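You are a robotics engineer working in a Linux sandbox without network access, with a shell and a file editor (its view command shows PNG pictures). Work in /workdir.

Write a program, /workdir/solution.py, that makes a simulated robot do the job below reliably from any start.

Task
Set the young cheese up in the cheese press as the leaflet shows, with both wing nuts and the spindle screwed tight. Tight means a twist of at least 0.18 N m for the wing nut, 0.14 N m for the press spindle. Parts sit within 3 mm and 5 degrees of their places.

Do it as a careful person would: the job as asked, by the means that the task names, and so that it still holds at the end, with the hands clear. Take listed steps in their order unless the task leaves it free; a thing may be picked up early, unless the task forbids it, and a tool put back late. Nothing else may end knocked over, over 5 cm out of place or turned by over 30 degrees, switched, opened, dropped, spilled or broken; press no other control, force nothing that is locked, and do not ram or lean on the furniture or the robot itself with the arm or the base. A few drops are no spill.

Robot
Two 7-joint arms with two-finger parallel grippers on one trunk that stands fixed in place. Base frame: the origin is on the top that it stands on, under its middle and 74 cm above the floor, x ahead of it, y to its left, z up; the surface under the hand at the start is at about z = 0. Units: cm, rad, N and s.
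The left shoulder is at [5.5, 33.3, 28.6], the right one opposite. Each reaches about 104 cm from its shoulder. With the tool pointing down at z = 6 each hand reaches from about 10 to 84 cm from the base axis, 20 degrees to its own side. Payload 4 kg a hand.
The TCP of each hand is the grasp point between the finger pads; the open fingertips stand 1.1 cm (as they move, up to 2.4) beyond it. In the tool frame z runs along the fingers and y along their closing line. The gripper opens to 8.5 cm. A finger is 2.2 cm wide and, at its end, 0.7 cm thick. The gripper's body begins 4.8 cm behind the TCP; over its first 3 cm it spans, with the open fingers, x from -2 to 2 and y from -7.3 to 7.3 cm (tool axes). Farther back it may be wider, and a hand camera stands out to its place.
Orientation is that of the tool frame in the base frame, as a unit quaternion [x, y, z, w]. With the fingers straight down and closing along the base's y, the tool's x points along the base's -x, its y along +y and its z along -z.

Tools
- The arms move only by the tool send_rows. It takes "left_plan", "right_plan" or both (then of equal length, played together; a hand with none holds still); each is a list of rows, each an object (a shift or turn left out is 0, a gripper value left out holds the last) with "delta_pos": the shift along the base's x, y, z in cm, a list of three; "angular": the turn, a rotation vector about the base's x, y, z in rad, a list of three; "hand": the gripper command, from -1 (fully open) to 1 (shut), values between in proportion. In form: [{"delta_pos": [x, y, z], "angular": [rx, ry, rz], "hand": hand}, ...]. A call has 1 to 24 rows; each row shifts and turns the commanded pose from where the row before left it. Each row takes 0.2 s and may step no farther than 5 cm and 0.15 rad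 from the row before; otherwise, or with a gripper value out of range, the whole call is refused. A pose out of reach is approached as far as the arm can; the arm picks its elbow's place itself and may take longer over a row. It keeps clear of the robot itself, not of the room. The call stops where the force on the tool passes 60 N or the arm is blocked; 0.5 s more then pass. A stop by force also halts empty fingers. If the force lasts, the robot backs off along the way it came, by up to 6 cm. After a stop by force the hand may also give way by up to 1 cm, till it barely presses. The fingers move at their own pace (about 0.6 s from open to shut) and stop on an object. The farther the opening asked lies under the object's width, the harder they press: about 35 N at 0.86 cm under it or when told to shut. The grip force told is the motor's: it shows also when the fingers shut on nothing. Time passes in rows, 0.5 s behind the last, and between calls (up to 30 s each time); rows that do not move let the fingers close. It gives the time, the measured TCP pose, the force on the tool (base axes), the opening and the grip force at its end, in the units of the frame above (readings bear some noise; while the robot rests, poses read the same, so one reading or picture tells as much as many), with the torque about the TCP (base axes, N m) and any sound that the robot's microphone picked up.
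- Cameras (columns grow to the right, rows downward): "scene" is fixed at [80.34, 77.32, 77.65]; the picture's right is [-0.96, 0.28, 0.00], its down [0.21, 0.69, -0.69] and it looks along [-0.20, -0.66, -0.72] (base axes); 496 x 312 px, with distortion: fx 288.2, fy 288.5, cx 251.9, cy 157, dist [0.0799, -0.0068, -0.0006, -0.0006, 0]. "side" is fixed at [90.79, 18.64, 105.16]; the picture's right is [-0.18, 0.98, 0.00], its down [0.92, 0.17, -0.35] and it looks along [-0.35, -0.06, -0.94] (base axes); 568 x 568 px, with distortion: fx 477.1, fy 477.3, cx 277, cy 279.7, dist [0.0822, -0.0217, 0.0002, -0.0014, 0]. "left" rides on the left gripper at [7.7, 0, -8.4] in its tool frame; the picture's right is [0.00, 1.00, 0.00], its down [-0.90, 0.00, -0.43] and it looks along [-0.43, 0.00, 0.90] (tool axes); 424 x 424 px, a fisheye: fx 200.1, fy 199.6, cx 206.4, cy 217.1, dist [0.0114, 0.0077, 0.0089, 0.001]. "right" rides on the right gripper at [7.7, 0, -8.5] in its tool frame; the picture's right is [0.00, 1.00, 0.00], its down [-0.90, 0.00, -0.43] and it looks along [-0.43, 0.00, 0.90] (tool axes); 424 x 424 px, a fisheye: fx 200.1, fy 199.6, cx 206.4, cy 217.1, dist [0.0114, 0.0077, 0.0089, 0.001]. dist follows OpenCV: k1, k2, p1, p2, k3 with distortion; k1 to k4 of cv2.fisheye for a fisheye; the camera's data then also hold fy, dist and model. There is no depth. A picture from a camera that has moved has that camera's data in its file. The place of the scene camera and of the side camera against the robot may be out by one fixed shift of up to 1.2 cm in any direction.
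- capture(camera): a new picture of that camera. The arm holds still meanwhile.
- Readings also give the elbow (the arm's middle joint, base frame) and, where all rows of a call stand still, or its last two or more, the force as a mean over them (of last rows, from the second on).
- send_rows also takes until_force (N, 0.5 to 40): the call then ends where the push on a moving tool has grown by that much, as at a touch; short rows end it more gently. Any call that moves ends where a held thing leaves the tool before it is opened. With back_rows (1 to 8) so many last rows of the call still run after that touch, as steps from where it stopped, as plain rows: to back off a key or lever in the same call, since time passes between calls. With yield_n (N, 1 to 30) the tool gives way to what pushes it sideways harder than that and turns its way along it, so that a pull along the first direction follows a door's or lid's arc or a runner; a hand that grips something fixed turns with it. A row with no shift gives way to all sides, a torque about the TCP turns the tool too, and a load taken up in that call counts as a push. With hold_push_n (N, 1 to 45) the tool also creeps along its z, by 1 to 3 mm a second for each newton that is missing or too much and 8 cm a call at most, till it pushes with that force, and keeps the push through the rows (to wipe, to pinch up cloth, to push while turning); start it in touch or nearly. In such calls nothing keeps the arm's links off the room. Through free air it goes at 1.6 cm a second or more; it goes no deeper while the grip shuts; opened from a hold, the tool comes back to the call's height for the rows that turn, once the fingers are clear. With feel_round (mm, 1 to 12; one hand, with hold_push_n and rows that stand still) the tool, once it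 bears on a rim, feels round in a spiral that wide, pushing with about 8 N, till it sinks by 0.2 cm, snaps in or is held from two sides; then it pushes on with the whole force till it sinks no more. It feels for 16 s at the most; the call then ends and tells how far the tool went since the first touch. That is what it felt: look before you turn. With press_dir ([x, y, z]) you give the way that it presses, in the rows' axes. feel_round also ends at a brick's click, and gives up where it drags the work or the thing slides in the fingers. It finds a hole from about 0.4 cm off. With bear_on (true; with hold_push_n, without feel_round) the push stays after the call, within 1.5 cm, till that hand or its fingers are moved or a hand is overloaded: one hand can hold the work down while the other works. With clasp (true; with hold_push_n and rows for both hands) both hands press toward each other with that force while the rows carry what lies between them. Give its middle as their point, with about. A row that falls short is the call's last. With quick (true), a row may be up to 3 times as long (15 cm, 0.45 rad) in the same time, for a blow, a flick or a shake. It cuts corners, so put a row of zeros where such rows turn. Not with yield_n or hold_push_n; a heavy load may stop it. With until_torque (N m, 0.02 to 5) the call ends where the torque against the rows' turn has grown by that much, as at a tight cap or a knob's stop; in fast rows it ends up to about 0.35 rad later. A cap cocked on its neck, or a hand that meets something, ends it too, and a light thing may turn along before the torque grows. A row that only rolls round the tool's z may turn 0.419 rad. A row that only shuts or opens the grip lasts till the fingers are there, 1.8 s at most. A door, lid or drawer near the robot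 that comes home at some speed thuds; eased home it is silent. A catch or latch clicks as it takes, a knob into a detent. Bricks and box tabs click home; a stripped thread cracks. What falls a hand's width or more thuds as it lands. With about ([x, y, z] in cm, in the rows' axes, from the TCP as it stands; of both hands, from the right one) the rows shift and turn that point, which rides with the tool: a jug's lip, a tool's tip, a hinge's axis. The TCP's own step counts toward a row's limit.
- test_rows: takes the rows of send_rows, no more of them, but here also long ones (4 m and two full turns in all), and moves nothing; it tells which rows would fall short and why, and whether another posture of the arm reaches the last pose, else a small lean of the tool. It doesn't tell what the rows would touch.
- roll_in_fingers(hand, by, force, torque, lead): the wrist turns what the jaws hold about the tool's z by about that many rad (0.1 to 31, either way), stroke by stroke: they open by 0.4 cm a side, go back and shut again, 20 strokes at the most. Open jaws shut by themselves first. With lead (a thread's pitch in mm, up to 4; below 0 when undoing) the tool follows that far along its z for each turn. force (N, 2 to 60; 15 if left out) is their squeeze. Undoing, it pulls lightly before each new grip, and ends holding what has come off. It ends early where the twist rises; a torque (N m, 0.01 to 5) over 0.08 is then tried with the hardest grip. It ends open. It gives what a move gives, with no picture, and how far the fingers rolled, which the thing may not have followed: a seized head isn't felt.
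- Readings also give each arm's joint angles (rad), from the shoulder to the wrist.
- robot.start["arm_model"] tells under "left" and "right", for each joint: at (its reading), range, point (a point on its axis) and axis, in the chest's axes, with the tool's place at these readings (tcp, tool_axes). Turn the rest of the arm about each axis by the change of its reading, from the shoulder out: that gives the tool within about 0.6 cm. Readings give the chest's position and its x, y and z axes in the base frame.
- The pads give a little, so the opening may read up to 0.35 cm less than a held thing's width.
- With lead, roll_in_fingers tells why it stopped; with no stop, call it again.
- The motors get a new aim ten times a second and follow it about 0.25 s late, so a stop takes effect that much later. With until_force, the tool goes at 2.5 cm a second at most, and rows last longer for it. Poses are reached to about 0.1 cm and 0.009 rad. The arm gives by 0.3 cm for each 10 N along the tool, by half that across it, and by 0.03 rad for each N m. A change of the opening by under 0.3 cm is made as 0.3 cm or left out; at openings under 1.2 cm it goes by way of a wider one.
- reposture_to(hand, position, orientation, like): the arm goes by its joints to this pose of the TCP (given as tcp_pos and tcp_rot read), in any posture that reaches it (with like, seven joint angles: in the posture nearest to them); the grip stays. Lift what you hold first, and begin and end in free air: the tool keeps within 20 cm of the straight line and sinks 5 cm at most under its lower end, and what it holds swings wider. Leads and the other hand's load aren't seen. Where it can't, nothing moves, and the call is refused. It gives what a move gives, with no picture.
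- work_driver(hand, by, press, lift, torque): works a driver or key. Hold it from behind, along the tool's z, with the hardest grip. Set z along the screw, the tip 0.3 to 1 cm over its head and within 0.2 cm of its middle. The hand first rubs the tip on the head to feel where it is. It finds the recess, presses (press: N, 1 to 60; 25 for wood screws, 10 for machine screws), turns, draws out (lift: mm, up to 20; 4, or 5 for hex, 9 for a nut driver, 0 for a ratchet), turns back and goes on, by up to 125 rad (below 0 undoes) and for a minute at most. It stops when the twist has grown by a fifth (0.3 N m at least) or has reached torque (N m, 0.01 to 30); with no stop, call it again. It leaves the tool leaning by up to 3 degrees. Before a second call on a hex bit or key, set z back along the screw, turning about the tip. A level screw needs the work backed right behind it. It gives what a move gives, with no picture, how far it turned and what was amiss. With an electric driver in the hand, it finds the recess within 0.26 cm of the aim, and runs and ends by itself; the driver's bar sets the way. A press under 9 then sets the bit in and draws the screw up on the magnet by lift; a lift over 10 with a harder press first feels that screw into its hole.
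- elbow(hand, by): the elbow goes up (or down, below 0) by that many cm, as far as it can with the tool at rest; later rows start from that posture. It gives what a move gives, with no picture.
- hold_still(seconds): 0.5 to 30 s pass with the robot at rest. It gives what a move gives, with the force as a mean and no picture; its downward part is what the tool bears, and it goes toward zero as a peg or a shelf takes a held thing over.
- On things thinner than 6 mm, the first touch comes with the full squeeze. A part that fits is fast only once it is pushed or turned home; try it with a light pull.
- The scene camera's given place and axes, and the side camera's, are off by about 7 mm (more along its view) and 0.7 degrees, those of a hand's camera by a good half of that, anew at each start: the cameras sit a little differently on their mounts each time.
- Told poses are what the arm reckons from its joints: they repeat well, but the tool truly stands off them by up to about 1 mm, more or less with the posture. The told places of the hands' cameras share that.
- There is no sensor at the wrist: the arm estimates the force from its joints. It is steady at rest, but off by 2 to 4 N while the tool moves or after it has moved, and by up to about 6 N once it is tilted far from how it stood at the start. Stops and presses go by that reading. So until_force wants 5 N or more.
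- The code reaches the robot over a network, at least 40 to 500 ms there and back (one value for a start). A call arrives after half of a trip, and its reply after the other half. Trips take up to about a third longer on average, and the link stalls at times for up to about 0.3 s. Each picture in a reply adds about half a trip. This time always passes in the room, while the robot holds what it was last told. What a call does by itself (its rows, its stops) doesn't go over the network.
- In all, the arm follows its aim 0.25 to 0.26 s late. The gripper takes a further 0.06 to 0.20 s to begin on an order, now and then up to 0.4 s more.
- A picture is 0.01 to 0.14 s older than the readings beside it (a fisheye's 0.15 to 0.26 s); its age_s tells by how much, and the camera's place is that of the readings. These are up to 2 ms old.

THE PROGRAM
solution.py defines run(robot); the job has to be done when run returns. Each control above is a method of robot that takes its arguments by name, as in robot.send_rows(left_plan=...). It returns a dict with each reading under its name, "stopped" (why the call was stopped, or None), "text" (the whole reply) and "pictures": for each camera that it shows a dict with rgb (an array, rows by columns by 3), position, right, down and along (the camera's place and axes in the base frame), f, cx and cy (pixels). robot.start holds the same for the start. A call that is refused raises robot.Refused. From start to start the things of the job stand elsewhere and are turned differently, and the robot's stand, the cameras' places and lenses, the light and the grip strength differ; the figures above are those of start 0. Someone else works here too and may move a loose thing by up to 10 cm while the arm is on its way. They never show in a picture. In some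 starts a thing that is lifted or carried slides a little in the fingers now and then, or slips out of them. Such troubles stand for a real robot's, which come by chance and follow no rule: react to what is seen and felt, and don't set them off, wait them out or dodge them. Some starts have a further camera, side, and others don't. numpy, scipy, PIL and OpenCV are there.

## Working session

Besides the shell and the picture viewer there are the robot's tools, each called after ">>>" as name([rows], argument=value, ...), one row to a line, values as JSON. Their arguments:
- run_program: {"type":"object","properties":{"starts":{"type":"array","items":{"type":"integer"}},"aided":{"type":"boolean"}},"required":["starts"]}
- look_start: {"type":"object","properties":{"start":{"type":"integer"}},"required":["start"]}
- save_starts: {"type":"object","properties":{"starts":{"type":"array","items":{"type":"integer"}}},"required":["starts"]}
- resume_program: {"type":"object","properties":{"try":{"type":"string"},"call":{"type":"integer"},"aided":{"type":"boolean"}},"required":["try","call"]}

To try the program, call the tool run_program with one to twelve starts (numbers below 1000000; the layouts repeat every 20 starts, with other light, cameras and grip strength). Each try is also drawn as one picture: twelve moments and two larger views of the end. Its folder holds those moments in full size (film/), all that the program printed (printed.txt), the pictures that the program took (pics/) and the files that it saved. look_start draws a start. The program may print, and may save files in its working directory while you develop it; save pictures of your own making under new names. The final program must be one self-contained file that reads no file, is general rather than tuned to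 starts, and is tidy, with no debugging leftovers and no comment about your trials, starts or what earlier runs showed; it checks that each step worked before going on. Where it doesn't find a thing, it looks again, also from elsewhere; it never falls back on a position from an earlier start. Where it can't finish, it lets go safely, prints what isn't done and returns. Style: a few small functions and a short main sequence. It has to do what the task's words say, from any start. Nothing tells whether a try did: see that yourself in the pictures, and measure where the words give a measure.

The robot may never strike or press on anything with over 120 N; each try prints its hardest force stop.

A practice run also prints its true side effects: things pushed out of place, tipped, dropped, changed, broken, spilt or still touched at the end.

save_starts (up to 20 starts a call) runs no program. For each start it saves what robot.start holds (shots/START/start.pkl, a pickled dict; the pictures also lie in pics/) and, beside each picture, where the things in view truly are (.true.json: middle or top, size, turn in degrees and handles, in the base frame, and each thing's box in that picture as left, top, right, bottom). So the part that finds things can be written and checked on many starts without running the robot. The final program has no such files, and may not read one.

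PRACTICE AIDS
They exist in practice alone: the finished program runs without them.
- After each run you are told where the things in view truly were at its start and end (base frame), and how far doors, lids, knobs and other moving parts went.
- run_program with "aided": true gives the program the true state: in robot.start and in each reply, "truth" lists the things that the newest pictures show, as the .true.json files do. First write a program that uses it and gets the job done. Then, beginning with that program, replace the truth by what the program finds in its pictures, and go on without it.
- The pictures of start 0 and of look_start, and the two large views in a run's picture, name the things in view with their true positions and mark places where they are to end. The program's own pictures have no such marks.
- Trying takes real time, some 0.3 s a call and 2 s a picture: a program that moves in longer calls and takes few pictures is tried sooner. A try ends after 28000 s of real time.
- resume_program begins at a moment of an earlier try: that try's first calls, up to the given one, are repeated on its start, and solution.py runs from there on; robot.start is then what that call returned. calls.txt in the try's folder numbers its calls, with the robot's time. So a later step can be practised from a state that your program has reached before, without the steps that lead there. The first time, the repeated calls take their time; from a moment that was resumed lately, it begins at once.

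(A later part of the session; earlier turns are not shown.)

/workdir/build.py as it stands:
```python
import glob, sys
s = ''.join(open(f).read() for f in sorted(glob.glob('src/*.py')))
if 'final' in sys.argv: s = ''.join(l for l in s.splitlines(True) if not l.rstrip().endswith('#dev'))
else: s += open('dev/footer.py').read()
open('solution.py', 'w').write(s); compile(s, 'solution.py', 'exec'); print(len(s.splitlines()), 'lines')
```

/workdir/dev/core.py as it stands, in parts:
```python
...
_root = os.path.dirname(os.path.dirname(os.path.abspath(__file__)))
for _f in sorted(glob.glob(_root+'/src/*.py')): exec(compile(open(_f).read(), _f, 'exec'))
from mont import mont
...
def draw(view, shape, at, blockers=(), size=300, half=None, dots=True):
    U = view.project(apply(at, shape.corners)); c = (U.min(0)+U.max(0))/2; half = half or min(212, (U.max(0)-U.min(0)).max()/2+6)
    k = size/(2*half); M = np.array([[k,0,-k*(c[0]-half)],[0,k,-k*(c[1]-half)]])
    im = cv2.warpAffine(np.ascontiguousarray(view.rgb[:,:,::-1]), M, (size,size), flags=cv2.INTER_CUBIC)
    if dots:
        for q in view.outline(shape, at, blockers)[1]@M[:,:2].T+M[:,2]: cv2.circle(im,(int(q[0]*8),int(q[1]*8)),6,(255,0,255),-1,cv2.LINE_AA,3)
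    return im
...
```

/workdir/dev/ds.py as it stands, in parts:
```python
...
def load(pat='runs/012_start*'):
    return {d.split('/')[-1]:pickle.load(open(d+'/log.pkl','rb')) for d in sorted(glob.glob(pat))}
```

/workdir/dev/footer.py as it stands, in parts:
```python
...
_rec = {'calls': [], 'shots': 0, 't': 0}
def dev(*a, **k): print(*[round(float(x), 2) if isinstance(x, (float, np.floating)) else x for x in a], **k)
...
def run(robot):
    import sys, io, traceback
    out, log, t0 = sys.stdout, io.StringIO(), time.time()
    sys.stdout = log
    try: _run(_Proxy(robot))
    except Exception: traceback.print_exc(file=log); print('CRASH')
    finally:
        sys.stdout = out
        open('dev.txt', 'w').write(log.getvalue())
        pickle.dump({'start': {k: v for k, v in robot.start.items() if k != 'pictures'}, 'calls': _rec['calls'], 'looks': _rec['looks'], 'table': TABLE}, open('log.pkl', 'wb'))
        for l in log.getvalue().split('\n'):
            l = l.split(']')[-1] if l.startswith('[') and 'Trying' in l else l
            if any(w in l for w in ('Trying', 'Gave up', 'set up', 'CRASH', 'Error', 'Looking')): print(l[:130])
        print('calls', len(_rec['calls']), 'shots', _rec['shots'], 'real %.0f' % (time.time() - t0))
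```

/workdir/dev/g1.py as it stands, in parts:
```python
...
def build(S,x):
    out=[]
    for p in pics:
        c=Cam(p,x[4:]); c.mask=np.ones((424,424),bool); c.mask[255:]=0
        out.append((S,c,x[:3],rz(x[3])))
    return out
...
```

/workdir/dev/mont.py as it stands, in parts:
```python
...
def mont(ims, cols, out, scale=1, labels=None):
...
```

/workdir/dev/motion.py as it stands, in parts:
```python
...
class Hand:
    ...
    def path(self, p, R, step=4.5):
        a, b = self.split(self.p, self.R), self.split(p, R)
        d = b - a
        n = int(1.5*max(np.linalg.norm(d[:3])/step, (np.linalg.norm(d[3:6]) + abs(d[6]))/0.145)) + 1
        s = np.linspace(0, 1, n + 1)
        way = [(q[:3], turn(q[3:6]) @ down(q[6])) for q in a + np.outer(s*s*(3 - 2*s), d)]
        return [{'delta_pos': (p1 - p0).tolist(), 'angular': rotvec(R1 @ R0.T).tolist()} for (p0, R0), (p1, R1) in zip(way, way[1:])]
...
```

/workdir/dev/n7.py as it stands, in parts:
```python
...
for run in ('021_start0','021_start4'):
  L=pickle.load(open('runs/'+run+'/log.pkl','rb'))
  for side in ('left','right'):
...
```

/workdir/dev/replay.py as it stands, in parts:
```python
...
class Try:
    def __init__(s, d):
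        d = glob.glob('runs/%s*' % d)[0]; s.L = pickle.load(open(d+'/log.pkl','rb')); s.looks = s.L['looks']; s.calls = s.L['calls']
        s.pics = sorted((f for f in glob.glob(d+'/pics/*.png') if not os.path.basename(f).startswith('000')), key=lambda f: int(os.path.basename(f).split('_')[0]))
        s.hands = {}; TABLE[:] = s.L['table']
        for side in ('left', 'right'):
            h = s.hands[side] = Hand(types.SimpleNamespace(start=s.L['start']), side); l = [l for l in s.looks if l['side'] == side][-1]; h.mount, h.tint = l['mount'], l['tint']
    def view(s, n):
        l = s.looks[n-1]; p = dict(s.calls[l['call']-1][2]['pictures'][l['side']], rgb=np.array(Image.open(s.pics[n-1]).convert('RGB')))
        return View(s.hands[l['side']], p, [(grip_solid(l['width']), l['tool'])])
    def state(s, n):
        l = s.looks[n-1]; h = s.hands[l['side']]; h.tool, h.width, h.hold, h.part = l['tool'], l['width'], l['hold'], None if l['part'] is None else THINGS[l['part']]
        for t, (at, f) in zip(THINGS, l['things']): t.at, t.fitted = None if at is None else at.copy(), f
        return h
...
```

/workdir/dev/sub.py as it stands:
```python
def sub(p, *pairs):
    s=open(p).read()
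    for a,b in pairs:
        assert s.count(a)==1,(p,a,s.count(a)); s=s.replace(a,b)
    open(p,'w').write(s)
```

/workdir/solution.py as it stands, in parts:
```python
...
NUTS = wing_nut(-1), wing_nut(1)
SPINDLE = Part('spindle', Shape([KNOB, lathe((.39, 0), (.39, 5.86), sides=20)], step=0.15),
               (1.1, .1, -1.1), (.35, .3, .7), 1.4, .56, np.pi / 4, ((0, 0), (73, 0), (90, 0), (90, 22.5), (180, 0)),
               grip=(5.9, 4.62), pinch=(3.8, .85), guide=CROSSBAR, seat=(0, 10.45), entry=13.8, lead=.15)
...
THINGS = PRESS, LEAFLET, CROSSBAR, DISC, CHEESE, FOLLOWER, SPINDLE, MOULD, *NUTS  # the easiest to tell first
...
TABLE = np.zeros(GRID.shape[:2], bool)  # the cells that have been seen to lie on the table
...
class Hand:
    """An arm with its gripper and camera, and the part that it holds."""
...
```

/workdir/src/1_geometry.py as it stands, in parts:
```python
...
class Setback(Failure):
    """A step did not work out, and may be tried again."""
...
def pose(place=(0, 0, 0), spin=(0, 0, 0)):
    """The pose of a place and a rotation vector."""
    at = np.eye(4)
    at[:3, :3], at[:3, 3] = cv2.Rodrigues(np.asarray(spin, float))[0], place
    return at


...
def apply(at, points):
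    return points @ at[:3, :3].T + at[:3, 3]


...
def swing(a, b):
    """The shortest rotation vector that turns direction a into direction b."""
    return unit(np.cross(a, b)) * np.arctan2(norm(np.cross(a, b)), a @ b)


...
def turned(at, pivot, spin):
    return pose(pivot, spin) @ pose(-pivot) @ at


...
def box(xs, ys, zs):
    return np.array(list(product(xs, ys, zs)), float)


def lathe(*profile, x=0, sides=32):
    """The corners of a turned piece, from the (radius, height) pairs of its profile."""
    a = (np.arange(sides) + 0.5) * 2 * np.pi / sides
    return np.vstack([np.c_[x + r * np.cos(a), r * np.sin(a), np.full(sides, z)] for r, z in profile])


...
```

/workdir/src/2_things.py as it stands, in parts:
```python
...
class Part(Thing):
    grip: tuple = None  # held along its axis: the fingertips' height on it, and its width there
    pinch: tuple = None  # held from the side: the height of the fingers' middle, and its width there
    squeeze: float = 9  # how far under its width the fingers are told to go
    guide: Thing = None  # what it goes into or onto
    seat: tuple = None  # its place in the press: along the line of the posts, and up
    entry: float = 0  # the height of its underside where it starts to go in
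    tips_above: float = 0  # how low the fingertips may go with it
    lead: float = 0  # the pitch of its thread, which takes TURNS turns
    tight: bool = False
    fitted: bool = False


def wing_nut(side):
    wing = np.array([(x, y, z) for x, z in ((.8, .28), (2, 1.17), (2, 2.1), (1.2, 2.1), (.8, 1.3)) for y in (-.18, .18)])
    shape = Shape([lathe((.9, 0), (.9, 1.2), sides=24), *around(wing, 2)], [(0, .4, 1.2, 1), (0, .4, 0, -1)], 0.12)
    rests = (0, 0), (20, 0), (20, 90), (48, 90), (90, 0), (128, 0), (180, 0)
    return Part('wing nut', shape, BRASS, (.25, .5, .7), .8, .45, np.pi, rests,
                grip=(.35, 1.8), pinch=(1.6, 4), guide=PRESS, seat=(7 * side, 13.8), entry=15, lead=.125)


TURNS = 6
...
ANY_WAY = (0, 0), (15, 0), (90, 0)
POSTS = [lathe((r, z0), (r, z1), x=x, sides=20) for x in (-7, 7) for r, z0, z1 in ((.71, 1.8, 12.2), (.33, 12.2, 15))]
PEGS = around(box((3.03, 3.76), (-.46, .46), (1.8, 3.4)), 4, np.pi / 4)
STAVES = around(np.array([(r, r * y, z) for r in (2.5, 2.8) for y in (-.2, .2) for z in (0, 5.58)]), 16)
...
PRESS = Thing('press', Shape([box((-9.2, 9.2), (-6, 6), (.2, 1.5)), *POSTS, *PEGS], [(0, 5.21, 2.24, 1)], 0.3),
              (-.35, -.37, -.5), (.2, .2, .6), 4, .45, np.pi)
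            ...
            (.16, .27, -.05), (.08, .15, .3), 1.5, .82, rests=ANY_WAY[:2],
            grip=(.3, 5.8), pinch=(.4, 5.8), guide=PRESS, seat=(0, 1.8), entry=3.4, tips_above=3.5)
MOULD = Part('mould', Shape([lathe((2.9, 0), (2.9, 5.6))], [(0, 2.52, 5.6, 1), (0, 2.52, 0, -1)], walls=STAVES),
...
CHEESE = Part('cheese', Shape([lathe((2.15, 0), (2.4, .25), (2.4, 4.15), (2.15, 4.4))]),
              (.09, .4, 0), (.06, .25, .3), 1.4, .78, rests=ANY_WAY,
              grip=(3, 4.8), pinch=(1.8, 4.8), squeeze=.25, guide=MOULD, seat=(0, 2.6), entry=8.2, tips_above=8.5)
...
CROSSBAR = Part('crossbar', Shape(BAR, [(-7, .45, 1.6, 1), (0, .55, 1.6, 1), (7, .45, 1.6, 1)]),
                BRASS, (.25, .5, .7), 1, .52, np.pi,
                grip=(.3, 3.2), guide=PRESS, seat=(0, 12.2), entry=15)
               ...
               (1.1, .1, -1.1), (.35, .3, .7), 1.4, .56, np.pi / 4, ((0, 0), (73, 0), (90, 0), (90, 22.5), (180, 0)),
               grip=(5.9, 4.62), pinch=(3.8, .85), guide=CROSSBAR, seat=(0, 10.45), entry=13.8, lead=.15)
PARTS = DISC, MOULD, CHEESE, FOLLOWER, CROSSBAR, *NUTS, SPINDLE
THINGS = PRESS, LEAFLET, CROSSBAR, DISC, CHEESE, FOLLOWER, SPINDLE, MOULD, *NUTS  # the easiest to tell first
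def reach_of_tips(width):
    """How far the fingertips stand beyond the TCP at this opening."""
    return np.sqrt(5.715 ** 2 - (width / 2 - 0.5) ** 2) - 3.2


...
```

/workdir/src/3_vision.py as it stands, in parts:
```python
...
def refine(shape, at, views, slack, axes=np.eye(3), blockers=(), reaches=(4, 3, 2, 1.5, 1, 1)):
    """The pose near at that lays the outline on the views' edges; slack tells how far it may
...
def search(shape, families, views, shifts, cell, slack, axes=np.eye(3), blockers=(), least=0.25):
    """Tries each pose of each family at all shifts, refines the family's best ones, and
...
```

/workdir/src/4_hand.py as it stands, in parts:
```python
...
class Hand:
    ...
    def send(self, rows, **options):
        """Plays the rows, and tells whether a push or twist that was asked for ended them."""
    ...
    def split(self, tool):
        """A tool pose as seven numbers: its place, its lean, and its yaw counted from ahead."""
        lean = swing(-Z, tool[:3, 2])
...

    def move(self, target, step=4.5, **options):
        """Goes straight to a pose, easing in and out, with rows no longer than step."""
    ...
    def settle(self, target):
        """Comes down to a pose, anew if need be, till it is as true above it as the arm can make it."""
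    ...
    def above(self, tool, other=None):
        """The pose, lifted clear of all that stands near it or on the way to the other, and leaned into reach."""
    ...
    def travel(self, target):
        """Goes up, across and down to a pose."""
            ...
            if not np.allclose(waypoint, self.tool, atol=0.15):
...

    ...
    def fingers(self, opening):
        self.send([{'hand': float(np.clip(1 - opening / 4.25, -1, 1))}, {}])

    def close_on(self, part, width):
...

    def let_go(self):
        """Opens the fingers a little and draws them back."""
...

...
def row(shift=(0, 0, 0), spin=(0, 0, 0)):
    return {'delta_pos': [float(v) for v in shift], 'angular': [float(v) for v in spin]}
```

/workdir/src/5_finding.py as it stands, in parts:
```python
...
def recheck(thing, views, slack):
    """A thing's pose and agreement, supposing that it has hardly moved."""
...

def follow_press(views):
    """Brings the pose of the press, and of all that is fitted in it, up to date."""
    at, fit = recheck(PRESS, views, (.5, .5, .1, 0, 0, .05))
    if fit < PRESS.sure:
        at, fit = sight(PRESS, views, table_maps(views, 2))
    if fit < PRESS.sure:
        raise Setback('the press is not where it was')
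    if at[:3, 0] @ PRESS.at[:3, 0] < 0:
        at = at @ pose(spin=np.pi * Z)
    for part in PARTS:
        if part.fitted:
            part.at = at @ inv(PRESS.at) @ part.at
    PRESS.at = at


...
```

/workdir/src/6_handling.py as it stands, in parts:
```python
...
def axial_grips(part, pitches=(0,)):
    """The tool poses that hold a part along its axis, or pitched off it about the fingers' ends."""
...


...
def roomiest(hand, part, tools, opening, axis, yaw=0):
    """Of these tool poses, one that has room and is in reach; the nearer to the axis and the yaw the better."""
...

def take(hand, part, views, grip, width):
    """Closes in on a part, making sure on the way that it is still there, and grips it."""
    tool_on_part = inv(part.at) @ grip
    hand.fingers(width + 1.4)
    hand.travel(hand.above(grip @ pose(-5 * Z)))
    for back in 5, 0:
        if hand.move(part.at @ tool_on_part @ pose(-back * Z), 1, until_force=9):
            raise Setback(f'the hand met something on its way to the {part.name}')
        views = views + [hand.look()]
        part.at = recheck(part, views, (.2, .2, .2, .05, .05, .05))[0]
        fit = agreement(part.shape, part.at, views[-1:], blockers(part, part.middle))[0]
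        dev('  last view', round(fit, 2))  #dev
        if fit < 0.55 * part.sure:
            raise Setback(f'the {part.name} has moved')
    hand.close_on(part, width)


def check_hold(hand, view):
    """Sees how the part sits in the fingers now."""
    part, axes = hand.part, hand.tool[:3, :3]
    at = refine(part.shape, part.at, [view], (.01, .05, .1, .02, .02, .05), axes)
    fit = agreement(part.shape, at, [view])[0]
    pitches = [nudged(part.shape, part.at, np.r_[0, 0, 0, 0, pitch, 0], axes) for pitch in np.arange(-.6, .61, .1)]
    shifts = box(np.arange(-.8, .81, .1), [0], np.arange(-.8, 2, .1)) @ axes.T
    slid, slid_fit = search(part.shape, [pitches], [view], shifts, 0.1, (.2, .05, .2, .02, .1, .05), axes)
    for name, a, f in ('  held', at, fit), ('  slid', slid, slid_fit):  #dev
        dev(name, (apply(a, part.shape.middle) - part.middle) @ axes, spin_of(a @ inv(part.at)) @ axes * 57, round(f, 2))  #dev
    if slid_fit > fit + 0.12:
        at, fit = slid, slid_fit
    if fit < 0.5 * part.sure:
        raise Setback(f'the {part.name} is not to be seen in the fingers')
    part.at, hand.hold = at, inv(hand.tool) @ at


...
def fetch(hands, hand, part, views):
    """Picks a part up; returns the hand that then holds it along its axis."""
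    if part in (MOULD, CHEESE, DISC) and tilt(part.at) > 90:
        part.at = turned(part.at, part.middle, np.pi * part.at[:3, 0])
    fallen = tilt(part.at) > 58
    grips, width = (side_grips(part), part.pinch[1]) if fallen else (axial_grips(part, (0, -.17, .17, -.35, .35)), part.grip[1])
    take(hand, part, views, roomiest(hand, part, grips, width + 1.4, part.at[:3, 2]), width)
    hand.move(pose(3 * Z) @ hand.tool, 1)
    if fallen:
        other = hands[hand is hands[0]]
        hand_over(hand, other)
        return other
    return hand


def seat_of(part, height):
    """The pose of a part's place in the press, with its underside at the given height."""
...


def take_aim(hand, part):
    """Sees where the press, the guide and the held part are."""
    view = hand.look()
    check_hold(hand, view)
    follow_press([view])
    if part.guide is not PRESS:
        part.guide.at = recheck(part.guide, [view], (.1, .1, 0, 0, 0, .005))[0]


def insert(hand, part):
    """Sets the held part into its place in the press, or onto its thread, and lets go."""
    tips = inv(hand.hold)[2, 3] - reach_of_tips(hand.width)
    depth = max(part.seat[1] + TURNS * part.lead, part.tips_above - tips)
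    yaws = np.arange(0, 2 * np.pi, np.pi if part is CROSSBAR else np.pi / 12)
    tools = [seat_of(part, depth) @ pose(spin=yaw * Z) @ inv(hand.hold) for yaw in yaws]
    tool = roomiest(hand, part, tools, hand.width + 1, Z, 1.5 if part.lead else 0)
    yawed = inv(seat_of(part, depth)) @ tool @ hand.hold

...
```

View /workdir/tmp/a.png

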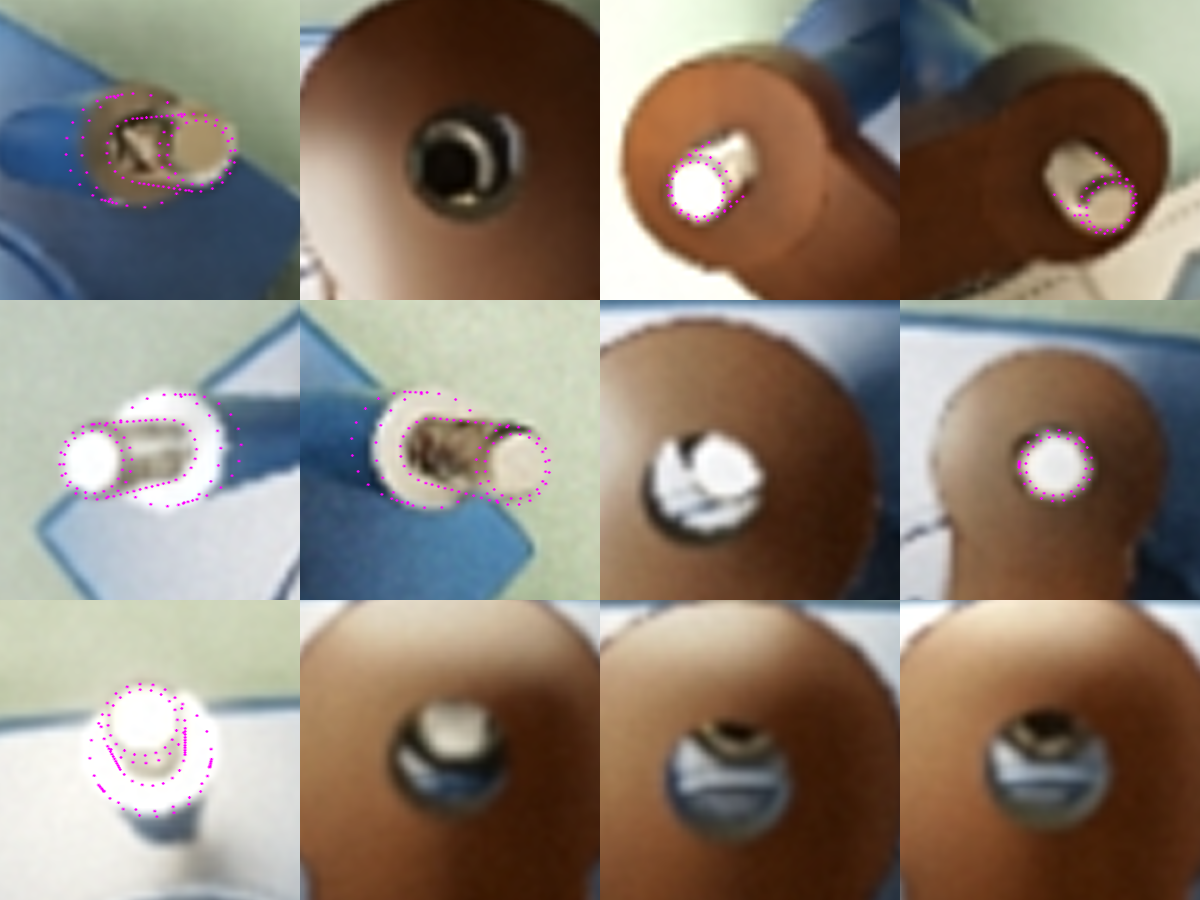

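```bash
cd /workdir && cat > dev/n9.py <<'E'
from replay import *
ims=[]
for run, ns in (('021_start0',(24,25,26,10)),('021_start4',(29,30,31,13))):
    T = Try(run)
    for n in ns:
        h = T.state(n); v = T.view(n)
        at = refine(PRESS.shape, PRESS.at, [v], (.5,.5,0,.02,.02,.05))
        ims.append(draw(v, PRESS.shape, at, size=500, dots=n in (25,30,13)))
mont(ims[:3]+ims[4:7],3,'tmp/a.png')
E
export OMP_NUM_THREADS=1; python3 dev/n9.py | cut -c1-200
```

```text
(no output)
```

View /workdir/tmp/a.png

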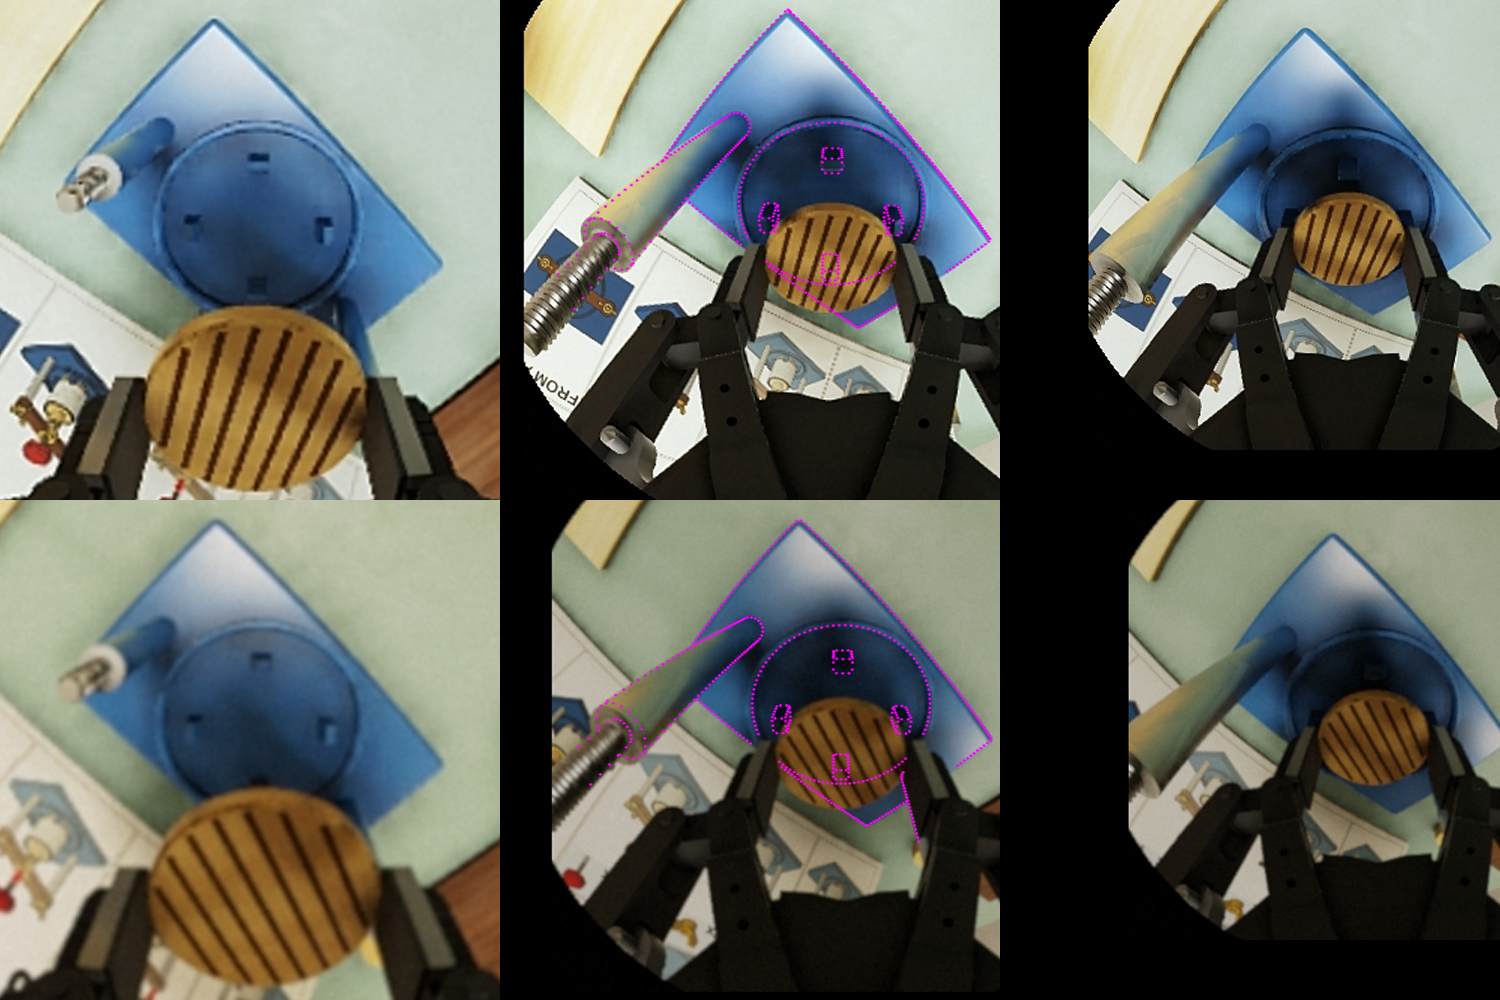

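```bash
cd /workdir
cat dev/sub.py; cat > dev/p1.py <<'E'
from sub import sub
sub('src/2_things.py',
("""POSTS = [lathe((r, z0), (r, z1), x=x, sides=20) for x in (-7, 7) for r, z0, z1 in ((.71, 1.8, 12.2), (.33, 12.2, 15))]
""", """POSTS = [lathe(*profile, x=x, sides=20) for x in (-7, 7)
         for profile in (((.71, 1.8), (.71, 12.2)), ((.39, 12.2), (.39, 14.93), (.33, 15)))]
"""),
("grip=(.3, 5.8), pinch=(.4, 5.8), guide=PRESS, seat=(0, 1.8), entry=3.4, tips_above=3.5)", "grip=(.05, 5.8), pinch=(.4, 5.8), squeeze=.35, guide=PRESS, seat=(0, 1.8), entry=3.4, tips_above=3.45)"),
("""    lead: float = 0  # the pitch of its thread, which takes TURNS turns
""", """    lead: float = 0  # the pitch of its thread, which takes TURNS turns
    stroke: tuple = None  # to screw it down: the turn of one stroke, and the fingers' opening in it
"""),
("entry=15, lead=.125)", "entry=15,\n                lead=.125, stroke=(np.pi, 2.1))"),
("entry=13.8, lead=.15)", "entry=13.8,\n               lead=.15, stroke=(.75 * np.pi, 0))"),
)
sub('src/4_hand.py',
("""        self.send([{'hand': float(np.clip(1 - opening / 4.25, -1, 1))}, {}])
""", """        self.send(finger_rows(opening))
"""),
("""    return {'delta_pos': [float(v) for v in shift], 'angular': [float(v) for v in spin]}
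""", """    return {'delta_pos': [float(v) for v in shift], 'angular': [float(v) for v in spin]}


def finger_rows(opening):
    return [{'hand': float(np.clip(1 - opening / 4.25, -1, 1))}, {}]
"""))
sub('src/5_finding.py',
('''def follow_press(views):
    """Brings the pose of the press, and of all that is fitted in it, up to date."""
    at, fit = recheck(PRESS, views, (.5, .5, .1, 0, 0, .05))
''', '''def follow_press(views, height=8):
    """Brings the pose of the press, and of all that is fitted in it, up to date; it is truest at the given height."""
    at, fit = recheck(PRESS, views, (.5, .5, 0, .01, .01, .05))
    at = turned(at, apply(at, height * Z), swing(at[:3, 2], Z))
'''))
sub('src/6_handling.py',
('''def take(hand, part, views, grip, width):
    """Closes in on a part, making sure on the way that it is still there, and grips it."""
''', '''def approach(hand, part, views, grip, width):
    """Brings the open fingers round a part, making sure on the way that it is still there."""
'''),
("""            raise Setback(f'the {part.name} has moved')
    hand.close_on(part, width)
""", """            raise Setback(f'the {part.name} has moved')
"""),
("""    shifts = box(np.arange(-.8, .81, .1), [0], np.arange(-.8, 2, .1)) @ axes.T
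    slid, slid_fit = search(part.shape, [pitches], [view], shifts, 0.1, (.2, .05, .2, .02, .1, .05), axes)
""", """    sideways = 0.1 * max(part.shape.radius - 2, 0)  # one view cannot tell how far off a small part is
    shifts = box(np.arange(-4, 5) * sideways, [0], np.arange(-.8, 2, .1)) @ axes.T
    slid, slid_fit = search(part.shape, [pitches], [view], shifts, 0.1, (sideways, .05, .2, .02, .1, .05), axes)
"""),
("""    take(hand, part, views, roomiest(hand, part, grips, width + 1.4, part.at[:3, 2]), width)
""", """    approach(hand, part, views, roomiest(hand, part, grips, width + 1.4, part.at[:3, 2]), width)
    hand.close_on(part, width)
"""),
("    follow_press([view])\n", "    follow_press([view], part.entry)\n"),
)
s = open('src/6_handling.py').read()
s = s[:s.index('def insert(')] + '''def depth_for(hand, part):
    """The height in the press at which the held part is to be let go."""
    tips = inv(hand.hold)[2, 3] - reach_of_tips(hand.width)
    return max(part.seat[1] + TURNS * part.lead, part.tips_above - tips)


def lower(hand, part, goal):
    """Lowers the held part from over its place, feeling for the way in if it meets a rim; tells whether it is in."""
    depth = depth_for(hand, part)
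    hand.settle(goal(part.entry + 0.25))
    touched = hand.move(goal(depth - 0.3 * bool(part.lead)), 0.25, until_force=6)
    dev('lowered', part.name, touched, part.at[2, 3] - depth)  #dev
    if part.at[2, 3] > depth + 0.22 and part is not CHEESE:
        before = hand.tool[:3, 3].copy()  #dev
        hand.send([{}] * 2, hold_push_n=8, feel_round=4)
        dev('felt', hand.tool[:3, 3] - before, part.at[2, 3] - depth)  #dev
    return part.at[2, 3] < depth + 0.22


def insert(hand, part):
    """Sets the held part into its place in the press, or starts it on its thread, and lets go."""
    seat = seat_of(part, depth_for(hand, part))
    yaws = np.arange(0, 2 * np.pi, np.pi if part is CROSSBAR else np.pi / 12)
    tools = [seat @ pose(spin=yaw * Z) @ inv(hand.hold) for yaw in yaws]
    yawed = inv(seat) @ roomiest(hand, part, tools, hand.width + 1, Z, 1.5 if part.lead else 0) @ hand.hold

    def goal(height):
        return seat_of(part, height) @ yawed @ inv(hand.hold)

    hand.travel(hand.above(goal(part.entry + 3)))
    for _ in range(3):
        take_aim(hand, part)
        hand.move(goal(part.entry + 2), 2)
        take_aim(hand, part)
        if lower(hand, part, goal):
            if part.lead:
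                hand.send([row(spin=-np.pi / 16 * Z)] * 16, hold_push_n=4, until_torque=0.4,
                          about=[*(part.at - hand.tool)[:2, 3], 0])
            hand.let_go()
            part.at[2, 3] = part.seat[1] + TURNS * part.lead
            return
        hand.move(pose((part.entry + 3 - part.at[2, 3]) * Z) @ hand.tool, 1)
    raise Setback(f'the {part.name} would not go in')


def wind_on(hand, slack):
    """Turns on in small steps; tells whether the twist grows to well over what counts as tight."""
    for step in range(20):
        dev('    twist', round(hand.twist - slack, 2), end='')  #dev
        if hand.twist - slack > 0.55:
            return True
        if step > 3 and hand.twist - slack < 0.1:
            break
        hand.send([row(spin=-0.04 * Z)])
    return False


def tighten(hand, part, views):
    """Screws a part that is on its thread down, stroke by stroke, till it is tight."""
    (stroke, opening), width = part.stroke, 2 * part.shape.corners[:, 0].max()
    part.at, part.tight = turned(part.at, part.middle, swing(part.at[:3, 2], Z)), False
    grips = [pose(0.4 * Z) @ grip for grip in axial_grips(part)]
    approach(hand, part, views, roomiest(hand, part, grips, width + 1.4, Z, stroke / 2), width)
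    place, over = hand.tool[:3, 3].copy(), hand.tool[2, 3] - part.at[2, 3]
    for n in range(round(3 * np.pi * TURNS / stroke)):
        slack, turn = hand.twist, hand.split(hand.tool)[6] + stroke / 2
        sink = np.clip(place[2] - over - part.seat[1], 0, part.lead * max(turn, 0) / (2 * np.pi))
        rows = [row(place - hand.tool[:3, 3]), *finger_rows(opening)] + [row(-sink / 20 * Z, -max(turn, 0) / 20 * Z)] * 20
        stopped = hand.send(rows, until_torque=0.3)
        place[2] -= sink
        dev('  stroke', n, hand.tool[:3, 3] - place, slack, hand.twist, hand.width, stopped)  #dev
        part.tight = stopped and wind_on(hand, slack)
        if part.tight:
            break
        back = (stroke / 2 - hand.split(hand.tool)[6] + 0.3) // part.period * part.period
        hand.send(finger_rows(width + 1.4) + [row(spin=back / 12 * Z)] * 12)
    part.at[2, 3] = place[2] - over
    hand.let_go()
'''
open('src/6_handling.py','w').write(s)
E
cd dev && python3 - <<'E'
import os; os.chdir('/workdir'); import sys; sys.path.insert(0,'dev'); exec(open('dev/p1.py').read())
E
cd /workdir; python3 build.py; cat > dev/n10.py <<'E'
from core import *
for p in PARTS: print(p.name, round(p.shape.radius,2), p.shape.corners[:,0].max())
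import json
for s in range(20):
    d = {}
    for f in glob.glob('shots/%d/**/*.true.json'%s, recursive=True):
        j = json.load(open(f)); j = j if isinstance(j,list) else j.get('things', j)
        for t in j: d[t['name']] = t
    P, L = d['cheese press'], d['cheese press leaflet']
    a = np.radians(P['yaw']); b = np.radians(L['yaw'])
    print(s, P['centre'][:2], P['yaw'], L['centre'][:2], L['yaw'], L['size'])
E
python3 dev/n10.py
```

```text
def sub(p, *pairs):
    s=open(p).read()
    for a,b in pairs:
        assert s.count(a)==1,(p,a,s.count(a)); s=s.replace(a,b)
    open(p,'w').write(s)
1138 lines
draining disc 2.93 2.886035707349371
mould 4.1 2.886035707349371
cheese 3.17 2.3884433440132726
follower 2.91 2.4382025803468825
crossbar 8.44 8.393258617341075
wing nut 2.3 2.0
wing nut 2.3 2.0
spindle 6.1 2.309698831278217
0 [44.3, 12.9] -97.0 [24.8, 7.6] 92.0 [42.0, 19.3, 26.5]
1 [44.2, 12.2] 16.0 [20.0, 2.7] 89.0 [42.0, 19.3, 26.5]
2 [44.0, -1.7] 82.0 [25.0, -6.0] 90.0 [42.0, 19.3, 26.5]
3 [49.7, -3.6] -46.0 [27.0, -10.1] 89.0 [42.0, 19.3, 26.5]
4 [39.2, -2.7] 92.0 [19.7, 1.2] 91.0 [42.0, 19.3, 26.5]
5 [44.4, 1.2] 167.0 [19.7, -0.8] 93.0 [42.0, 19.3, 26.5]
6 [44.1, -7.4] 77.0 [25.0, -6.0] 90.0 [42.0, 19.3, 26.5]
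7 [45.5, 1.7] 146.0 [19.9, 6.2] 90.0 [42.0, 19.3, 26.5]
8 [49.9, -3.1] 108.0 [27.4, 6.7] 89.0 [42.0, 19.3, 26.5]
9 [51.7, -0.9] -7.0 [25.0, 4.0] 90.0 [42.0, 19.3, 26.5]
10 [50.5, -3.1] 15.0 [25.1, 8.2] 85.0 [42.0, 19.3, 26.5]
11 [45.7, 4.1] 86.0 [19.6, 4.5] 93.0 [42.0, 19.3, 26.5]
12 [49.1, -2.4] -8.0 [24.8, 0.4] 89.0 [42.0, 19.3, 26.5]
13 [48.1, 0.8] -30.0 [25.0, -1.0] 90.0 [42.0, 19.3, 26.5]
14 [51.7, -2.3] 178.0 [25.0, 11.5] 85.0 [42.0, 19.3, 26.5]
15 [43.7, -5.8] 83.0 [19.8, -6.8] 91.0 [42.0, 19.3, 26.5]
16 [48.3, -3.0] 86.0 [25.2, 2.0] 83.0 [42.0, 19.3, 26.5]
17 [48.9, -3.5] -62.0 [24.8, -1.5] 83.0 [42.0, 19.3, 26.5]
18 [51.7, -0.4] 168.0 [25.0, -1.0] 90.0 [42.0, 19.3, 26.5]
19 [45.4, -3.6] -1.0 [19.8, -6.6] 92.0 [42.0, 19.3, 26.5]
```

```bash
cd /workdir && python3 - <<'E'
import sys; sys.path.insert(0,'dev')
from sub import sub
sub('src/6_handling.py',
("""    sideways = 0.1 * max(part.shape.radius - 2, 0)  # one view cannot tell how far off a small part is
    shifts = box(np.arange(-4, 5) * sideways, [0], np.arange(-.8, 2, .1)) @ axes.T
    slid, slid_fit = search(part.shape, [pitches], [view], shifts, 0.1, (sideways, .05, .2, .02, .1, .05), axes)
""", """    sideways = 0.1 if part in NUTS else 0.8  # one view hardly tells how far off a small part is
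    shifts = box(np.arange(-sideways, sideways + .01, .1), [0], np.arange(-.8, 2, .1)) @ axes.T
    slid, slid_fit = search(part.shape, [pitches], [view], shifts, 0.1, (sideways / 4, .05, .2, .02, .1, .05), axes)
"""))
sub('dev/footer.py', ("'real %.0f' % (time.time() - t0))", "'real %.0f cpu %.0f mem %.0f' % (time.time() - t0, time.process_time(), __import__('resource').getrusage(0).ru_maxrss / 1e3))"))
E
cat > build.py <<'E'
import glob, sys, pickle, base64, zlib
s = ''.join(open(f).read() for f in sorted(glob.glob('src/*.py')))
if 'final' in sys.argv: s = ''.join(l for l in s.splitlines(True) if not l.rstrip().endswith('#dev'))
else: s += open('dev/footer.py').read()
if 'resume' in sys.argv:   # build.py resume RUN SHOT : state as it was at the look after SHOT; resume at the printed call
    i = sys.argv.index('resume'); L = pickle.load(open(glob.glob('runs/%s*' % sys.argv[i+1])[0] + '/log.pkl', 'rb')); n = int(sys.argv[i+2])
    st = dict(things=L['looks'][n]['things'], table=L['table'], hands={l['side']: (l['mount'], l['tint']) for l in L['looks']})
    print('resume at call', L['looks'][n-1]['call'], [f for _, f in st['things']])
    s += '''
import zlib, base64
_st = pickle.loads(zlib.decompress(base64.b64decode(%r)))
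def _bearings(hands):
    TABLE[:] = _st['table']
    for h in hands: h.mount, h.tint = _st['hands'][h.side]
    for t, (at, f) in zip(THINGS, _st['things']): t.at, t.fitted = at, f
get_bearings = _bearings; Hand.untwist = lambda h: None
_install = install
def install(hands, part):
    if not part.fitted: _install(hands, part)
''' % base64.b64encode(zlib.compress(pickle.dumps(st)))
for a in sys.argv[1:]:
    if a.endswith('.py'): s += open(a).read()
open('solution.py', 'w').write(s); compile(s, 'solution.py', 'exec'); print(len(s.splitlines()), 'lines')
E
cat > dev/x_feel.py <<'E'

_lower = lower
_tests = {id(NUTS[0]): [(.15, 0), (0, .25), (-.3, -.1), (.1, -.4)], id(SPINDLE): [(.25, 0), (-.1, .35)]}
def lower(hand, part, goal):
    for off in _tests.pop(id(part), []):
        print('TEST', off)
        try: print('   in?', _lower(hand, part, lambda h: pose([*off, 0]) @ goal(h)))
        except Setback as e: print('   SETBACK', e)
        print('   last', _rec['calls'][-1][2]['stopped'], '|', _rec['calls'][-1][2]['text'][:400].replace('\n', ' / '))
        print('   force', _rec['calls'][-1][2][hand.side + '_force'], 'off', (part.at - goal(15) @ hand.hold)[:2, 3])
        hand.move(pose((part.entry + 2 - part.at[2, 3]) * Z) @ hand.tool, 1)
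        take_aim(hand, part)
    return _lower(hand, part, goal)
E
python3 build.py resume 021_start0 76 dev/x_feel.py; sed -n '325,332p' runs/021_start0/calls.txt | cut -c1-120
```

```text
resume at call 326 [False, False, True, True, True, True, False, True, False, False]
1162 lines
325 668.4 s hold_still
326 668.6 s capture
327 670.1 s send_rows
328 674.1 s send_rows
329 675.9 s send_rows
330 677.3 s hold_still
331 677.6 s capture
332 683.0 s send_rows
```

>>> resume_program(try="021_start0", call=326, aided=true)

```text
start 0: the program ran to its end; ended at 1941 s after 501 calls; force stops 0; side effects: none; picture: runs/022_start0/film.png
truly, at the start (base frame, cm): cheese press middle [44.3, 12.9, 7.5], turned -97.0 degrees; draining disc middle [60.3, -13.8, 2.0], turned 86.0 degrees; cheese mould middle [69.7, -11.5, 3.3], turned -109.0 degrees; young cheese middle [48.6, -9.5, 3.0], turned -32.0 degrees; wooden follower middle [40.5, -23.0, 2.8], turned 67.0 degrees; crossbar middle [61.4, 37.6, 1.6], turned -86.0 degrees; press spindle middle [47.5, 46.1, 3.3], turned -72.0 degrees; wing nut middle [52.9, 29.5, 1.9], turned 43.0 degrees; wing nut middle [58.3, 52.0, 1.9], turned -108.0 degrees; mould parts board middle [52.4, -19.3, 0.8], turned 86.0 degrees; spindle parts board middle [52.1, 39.6, 1.9], turned 87.0 degrees; cheese press leaflet middle [24.8, 7.6, 13.3], turned 92.0 degrees
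truly, at the end (base frame, cm): cheese press middle [44.1, 12.9, 7.5], turned -98.0 degrees; draining disc middle [44.1, 12.9, 2.2], turned 118.0 degrees; cheese mould middle [44.1, 12.7, 5.4], turned -64.0 degrees; young cheese middle [44.1, 12.6, 4.8], turned -6.0 degrees; wooden follower middle [44.1, 12.8, 8.9], turned 102.0 degrees; crossbar middle [44.1, 12.9, 13.0], turned 82.0 degrees; press spindle middle [44.1, 12.9, 14.3], turned 165.0 degrees; wing nut middle [45.0, 19.8, 14.8], turned 37.0 degrees; wing nut middle [43.1, 6.0, 14.8], turned -155.0 degrees; spindle parts board middle [52.1, 39.6, 1.9], turned 87.0 degrees; mould parts board middle [52.4, -19.3, 0.8], turned 86.0 degrees; kitchen door lever middle [22.9, -69.4, 28.1], turned to -0.0 degrees (shut 0.0, open 40.0); cheese press leaflet middle [24.8, 7.6, 13.3], turned 92.0 degrees
truly, parts that move: kitchen door lever turns from 0 (shut) to 40 (open) degrees: -0 at the start, -0 to -0 on the way, -0 at the end
Trying the wing nut again: stopped in row 2 (left hand): it sank and bears again, or is held from two sides; the commanded pose is
Trying the wing nut again: stopped in row 1 (left hand): the held thing left the tool; the commanded pose is now the measured one
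Trying the spindle again: the fingers read 2.29 cm on the spindle
The cheese is set up in the press.
calls 501 shots 77 real 1811 cpu 16 mem 221
```

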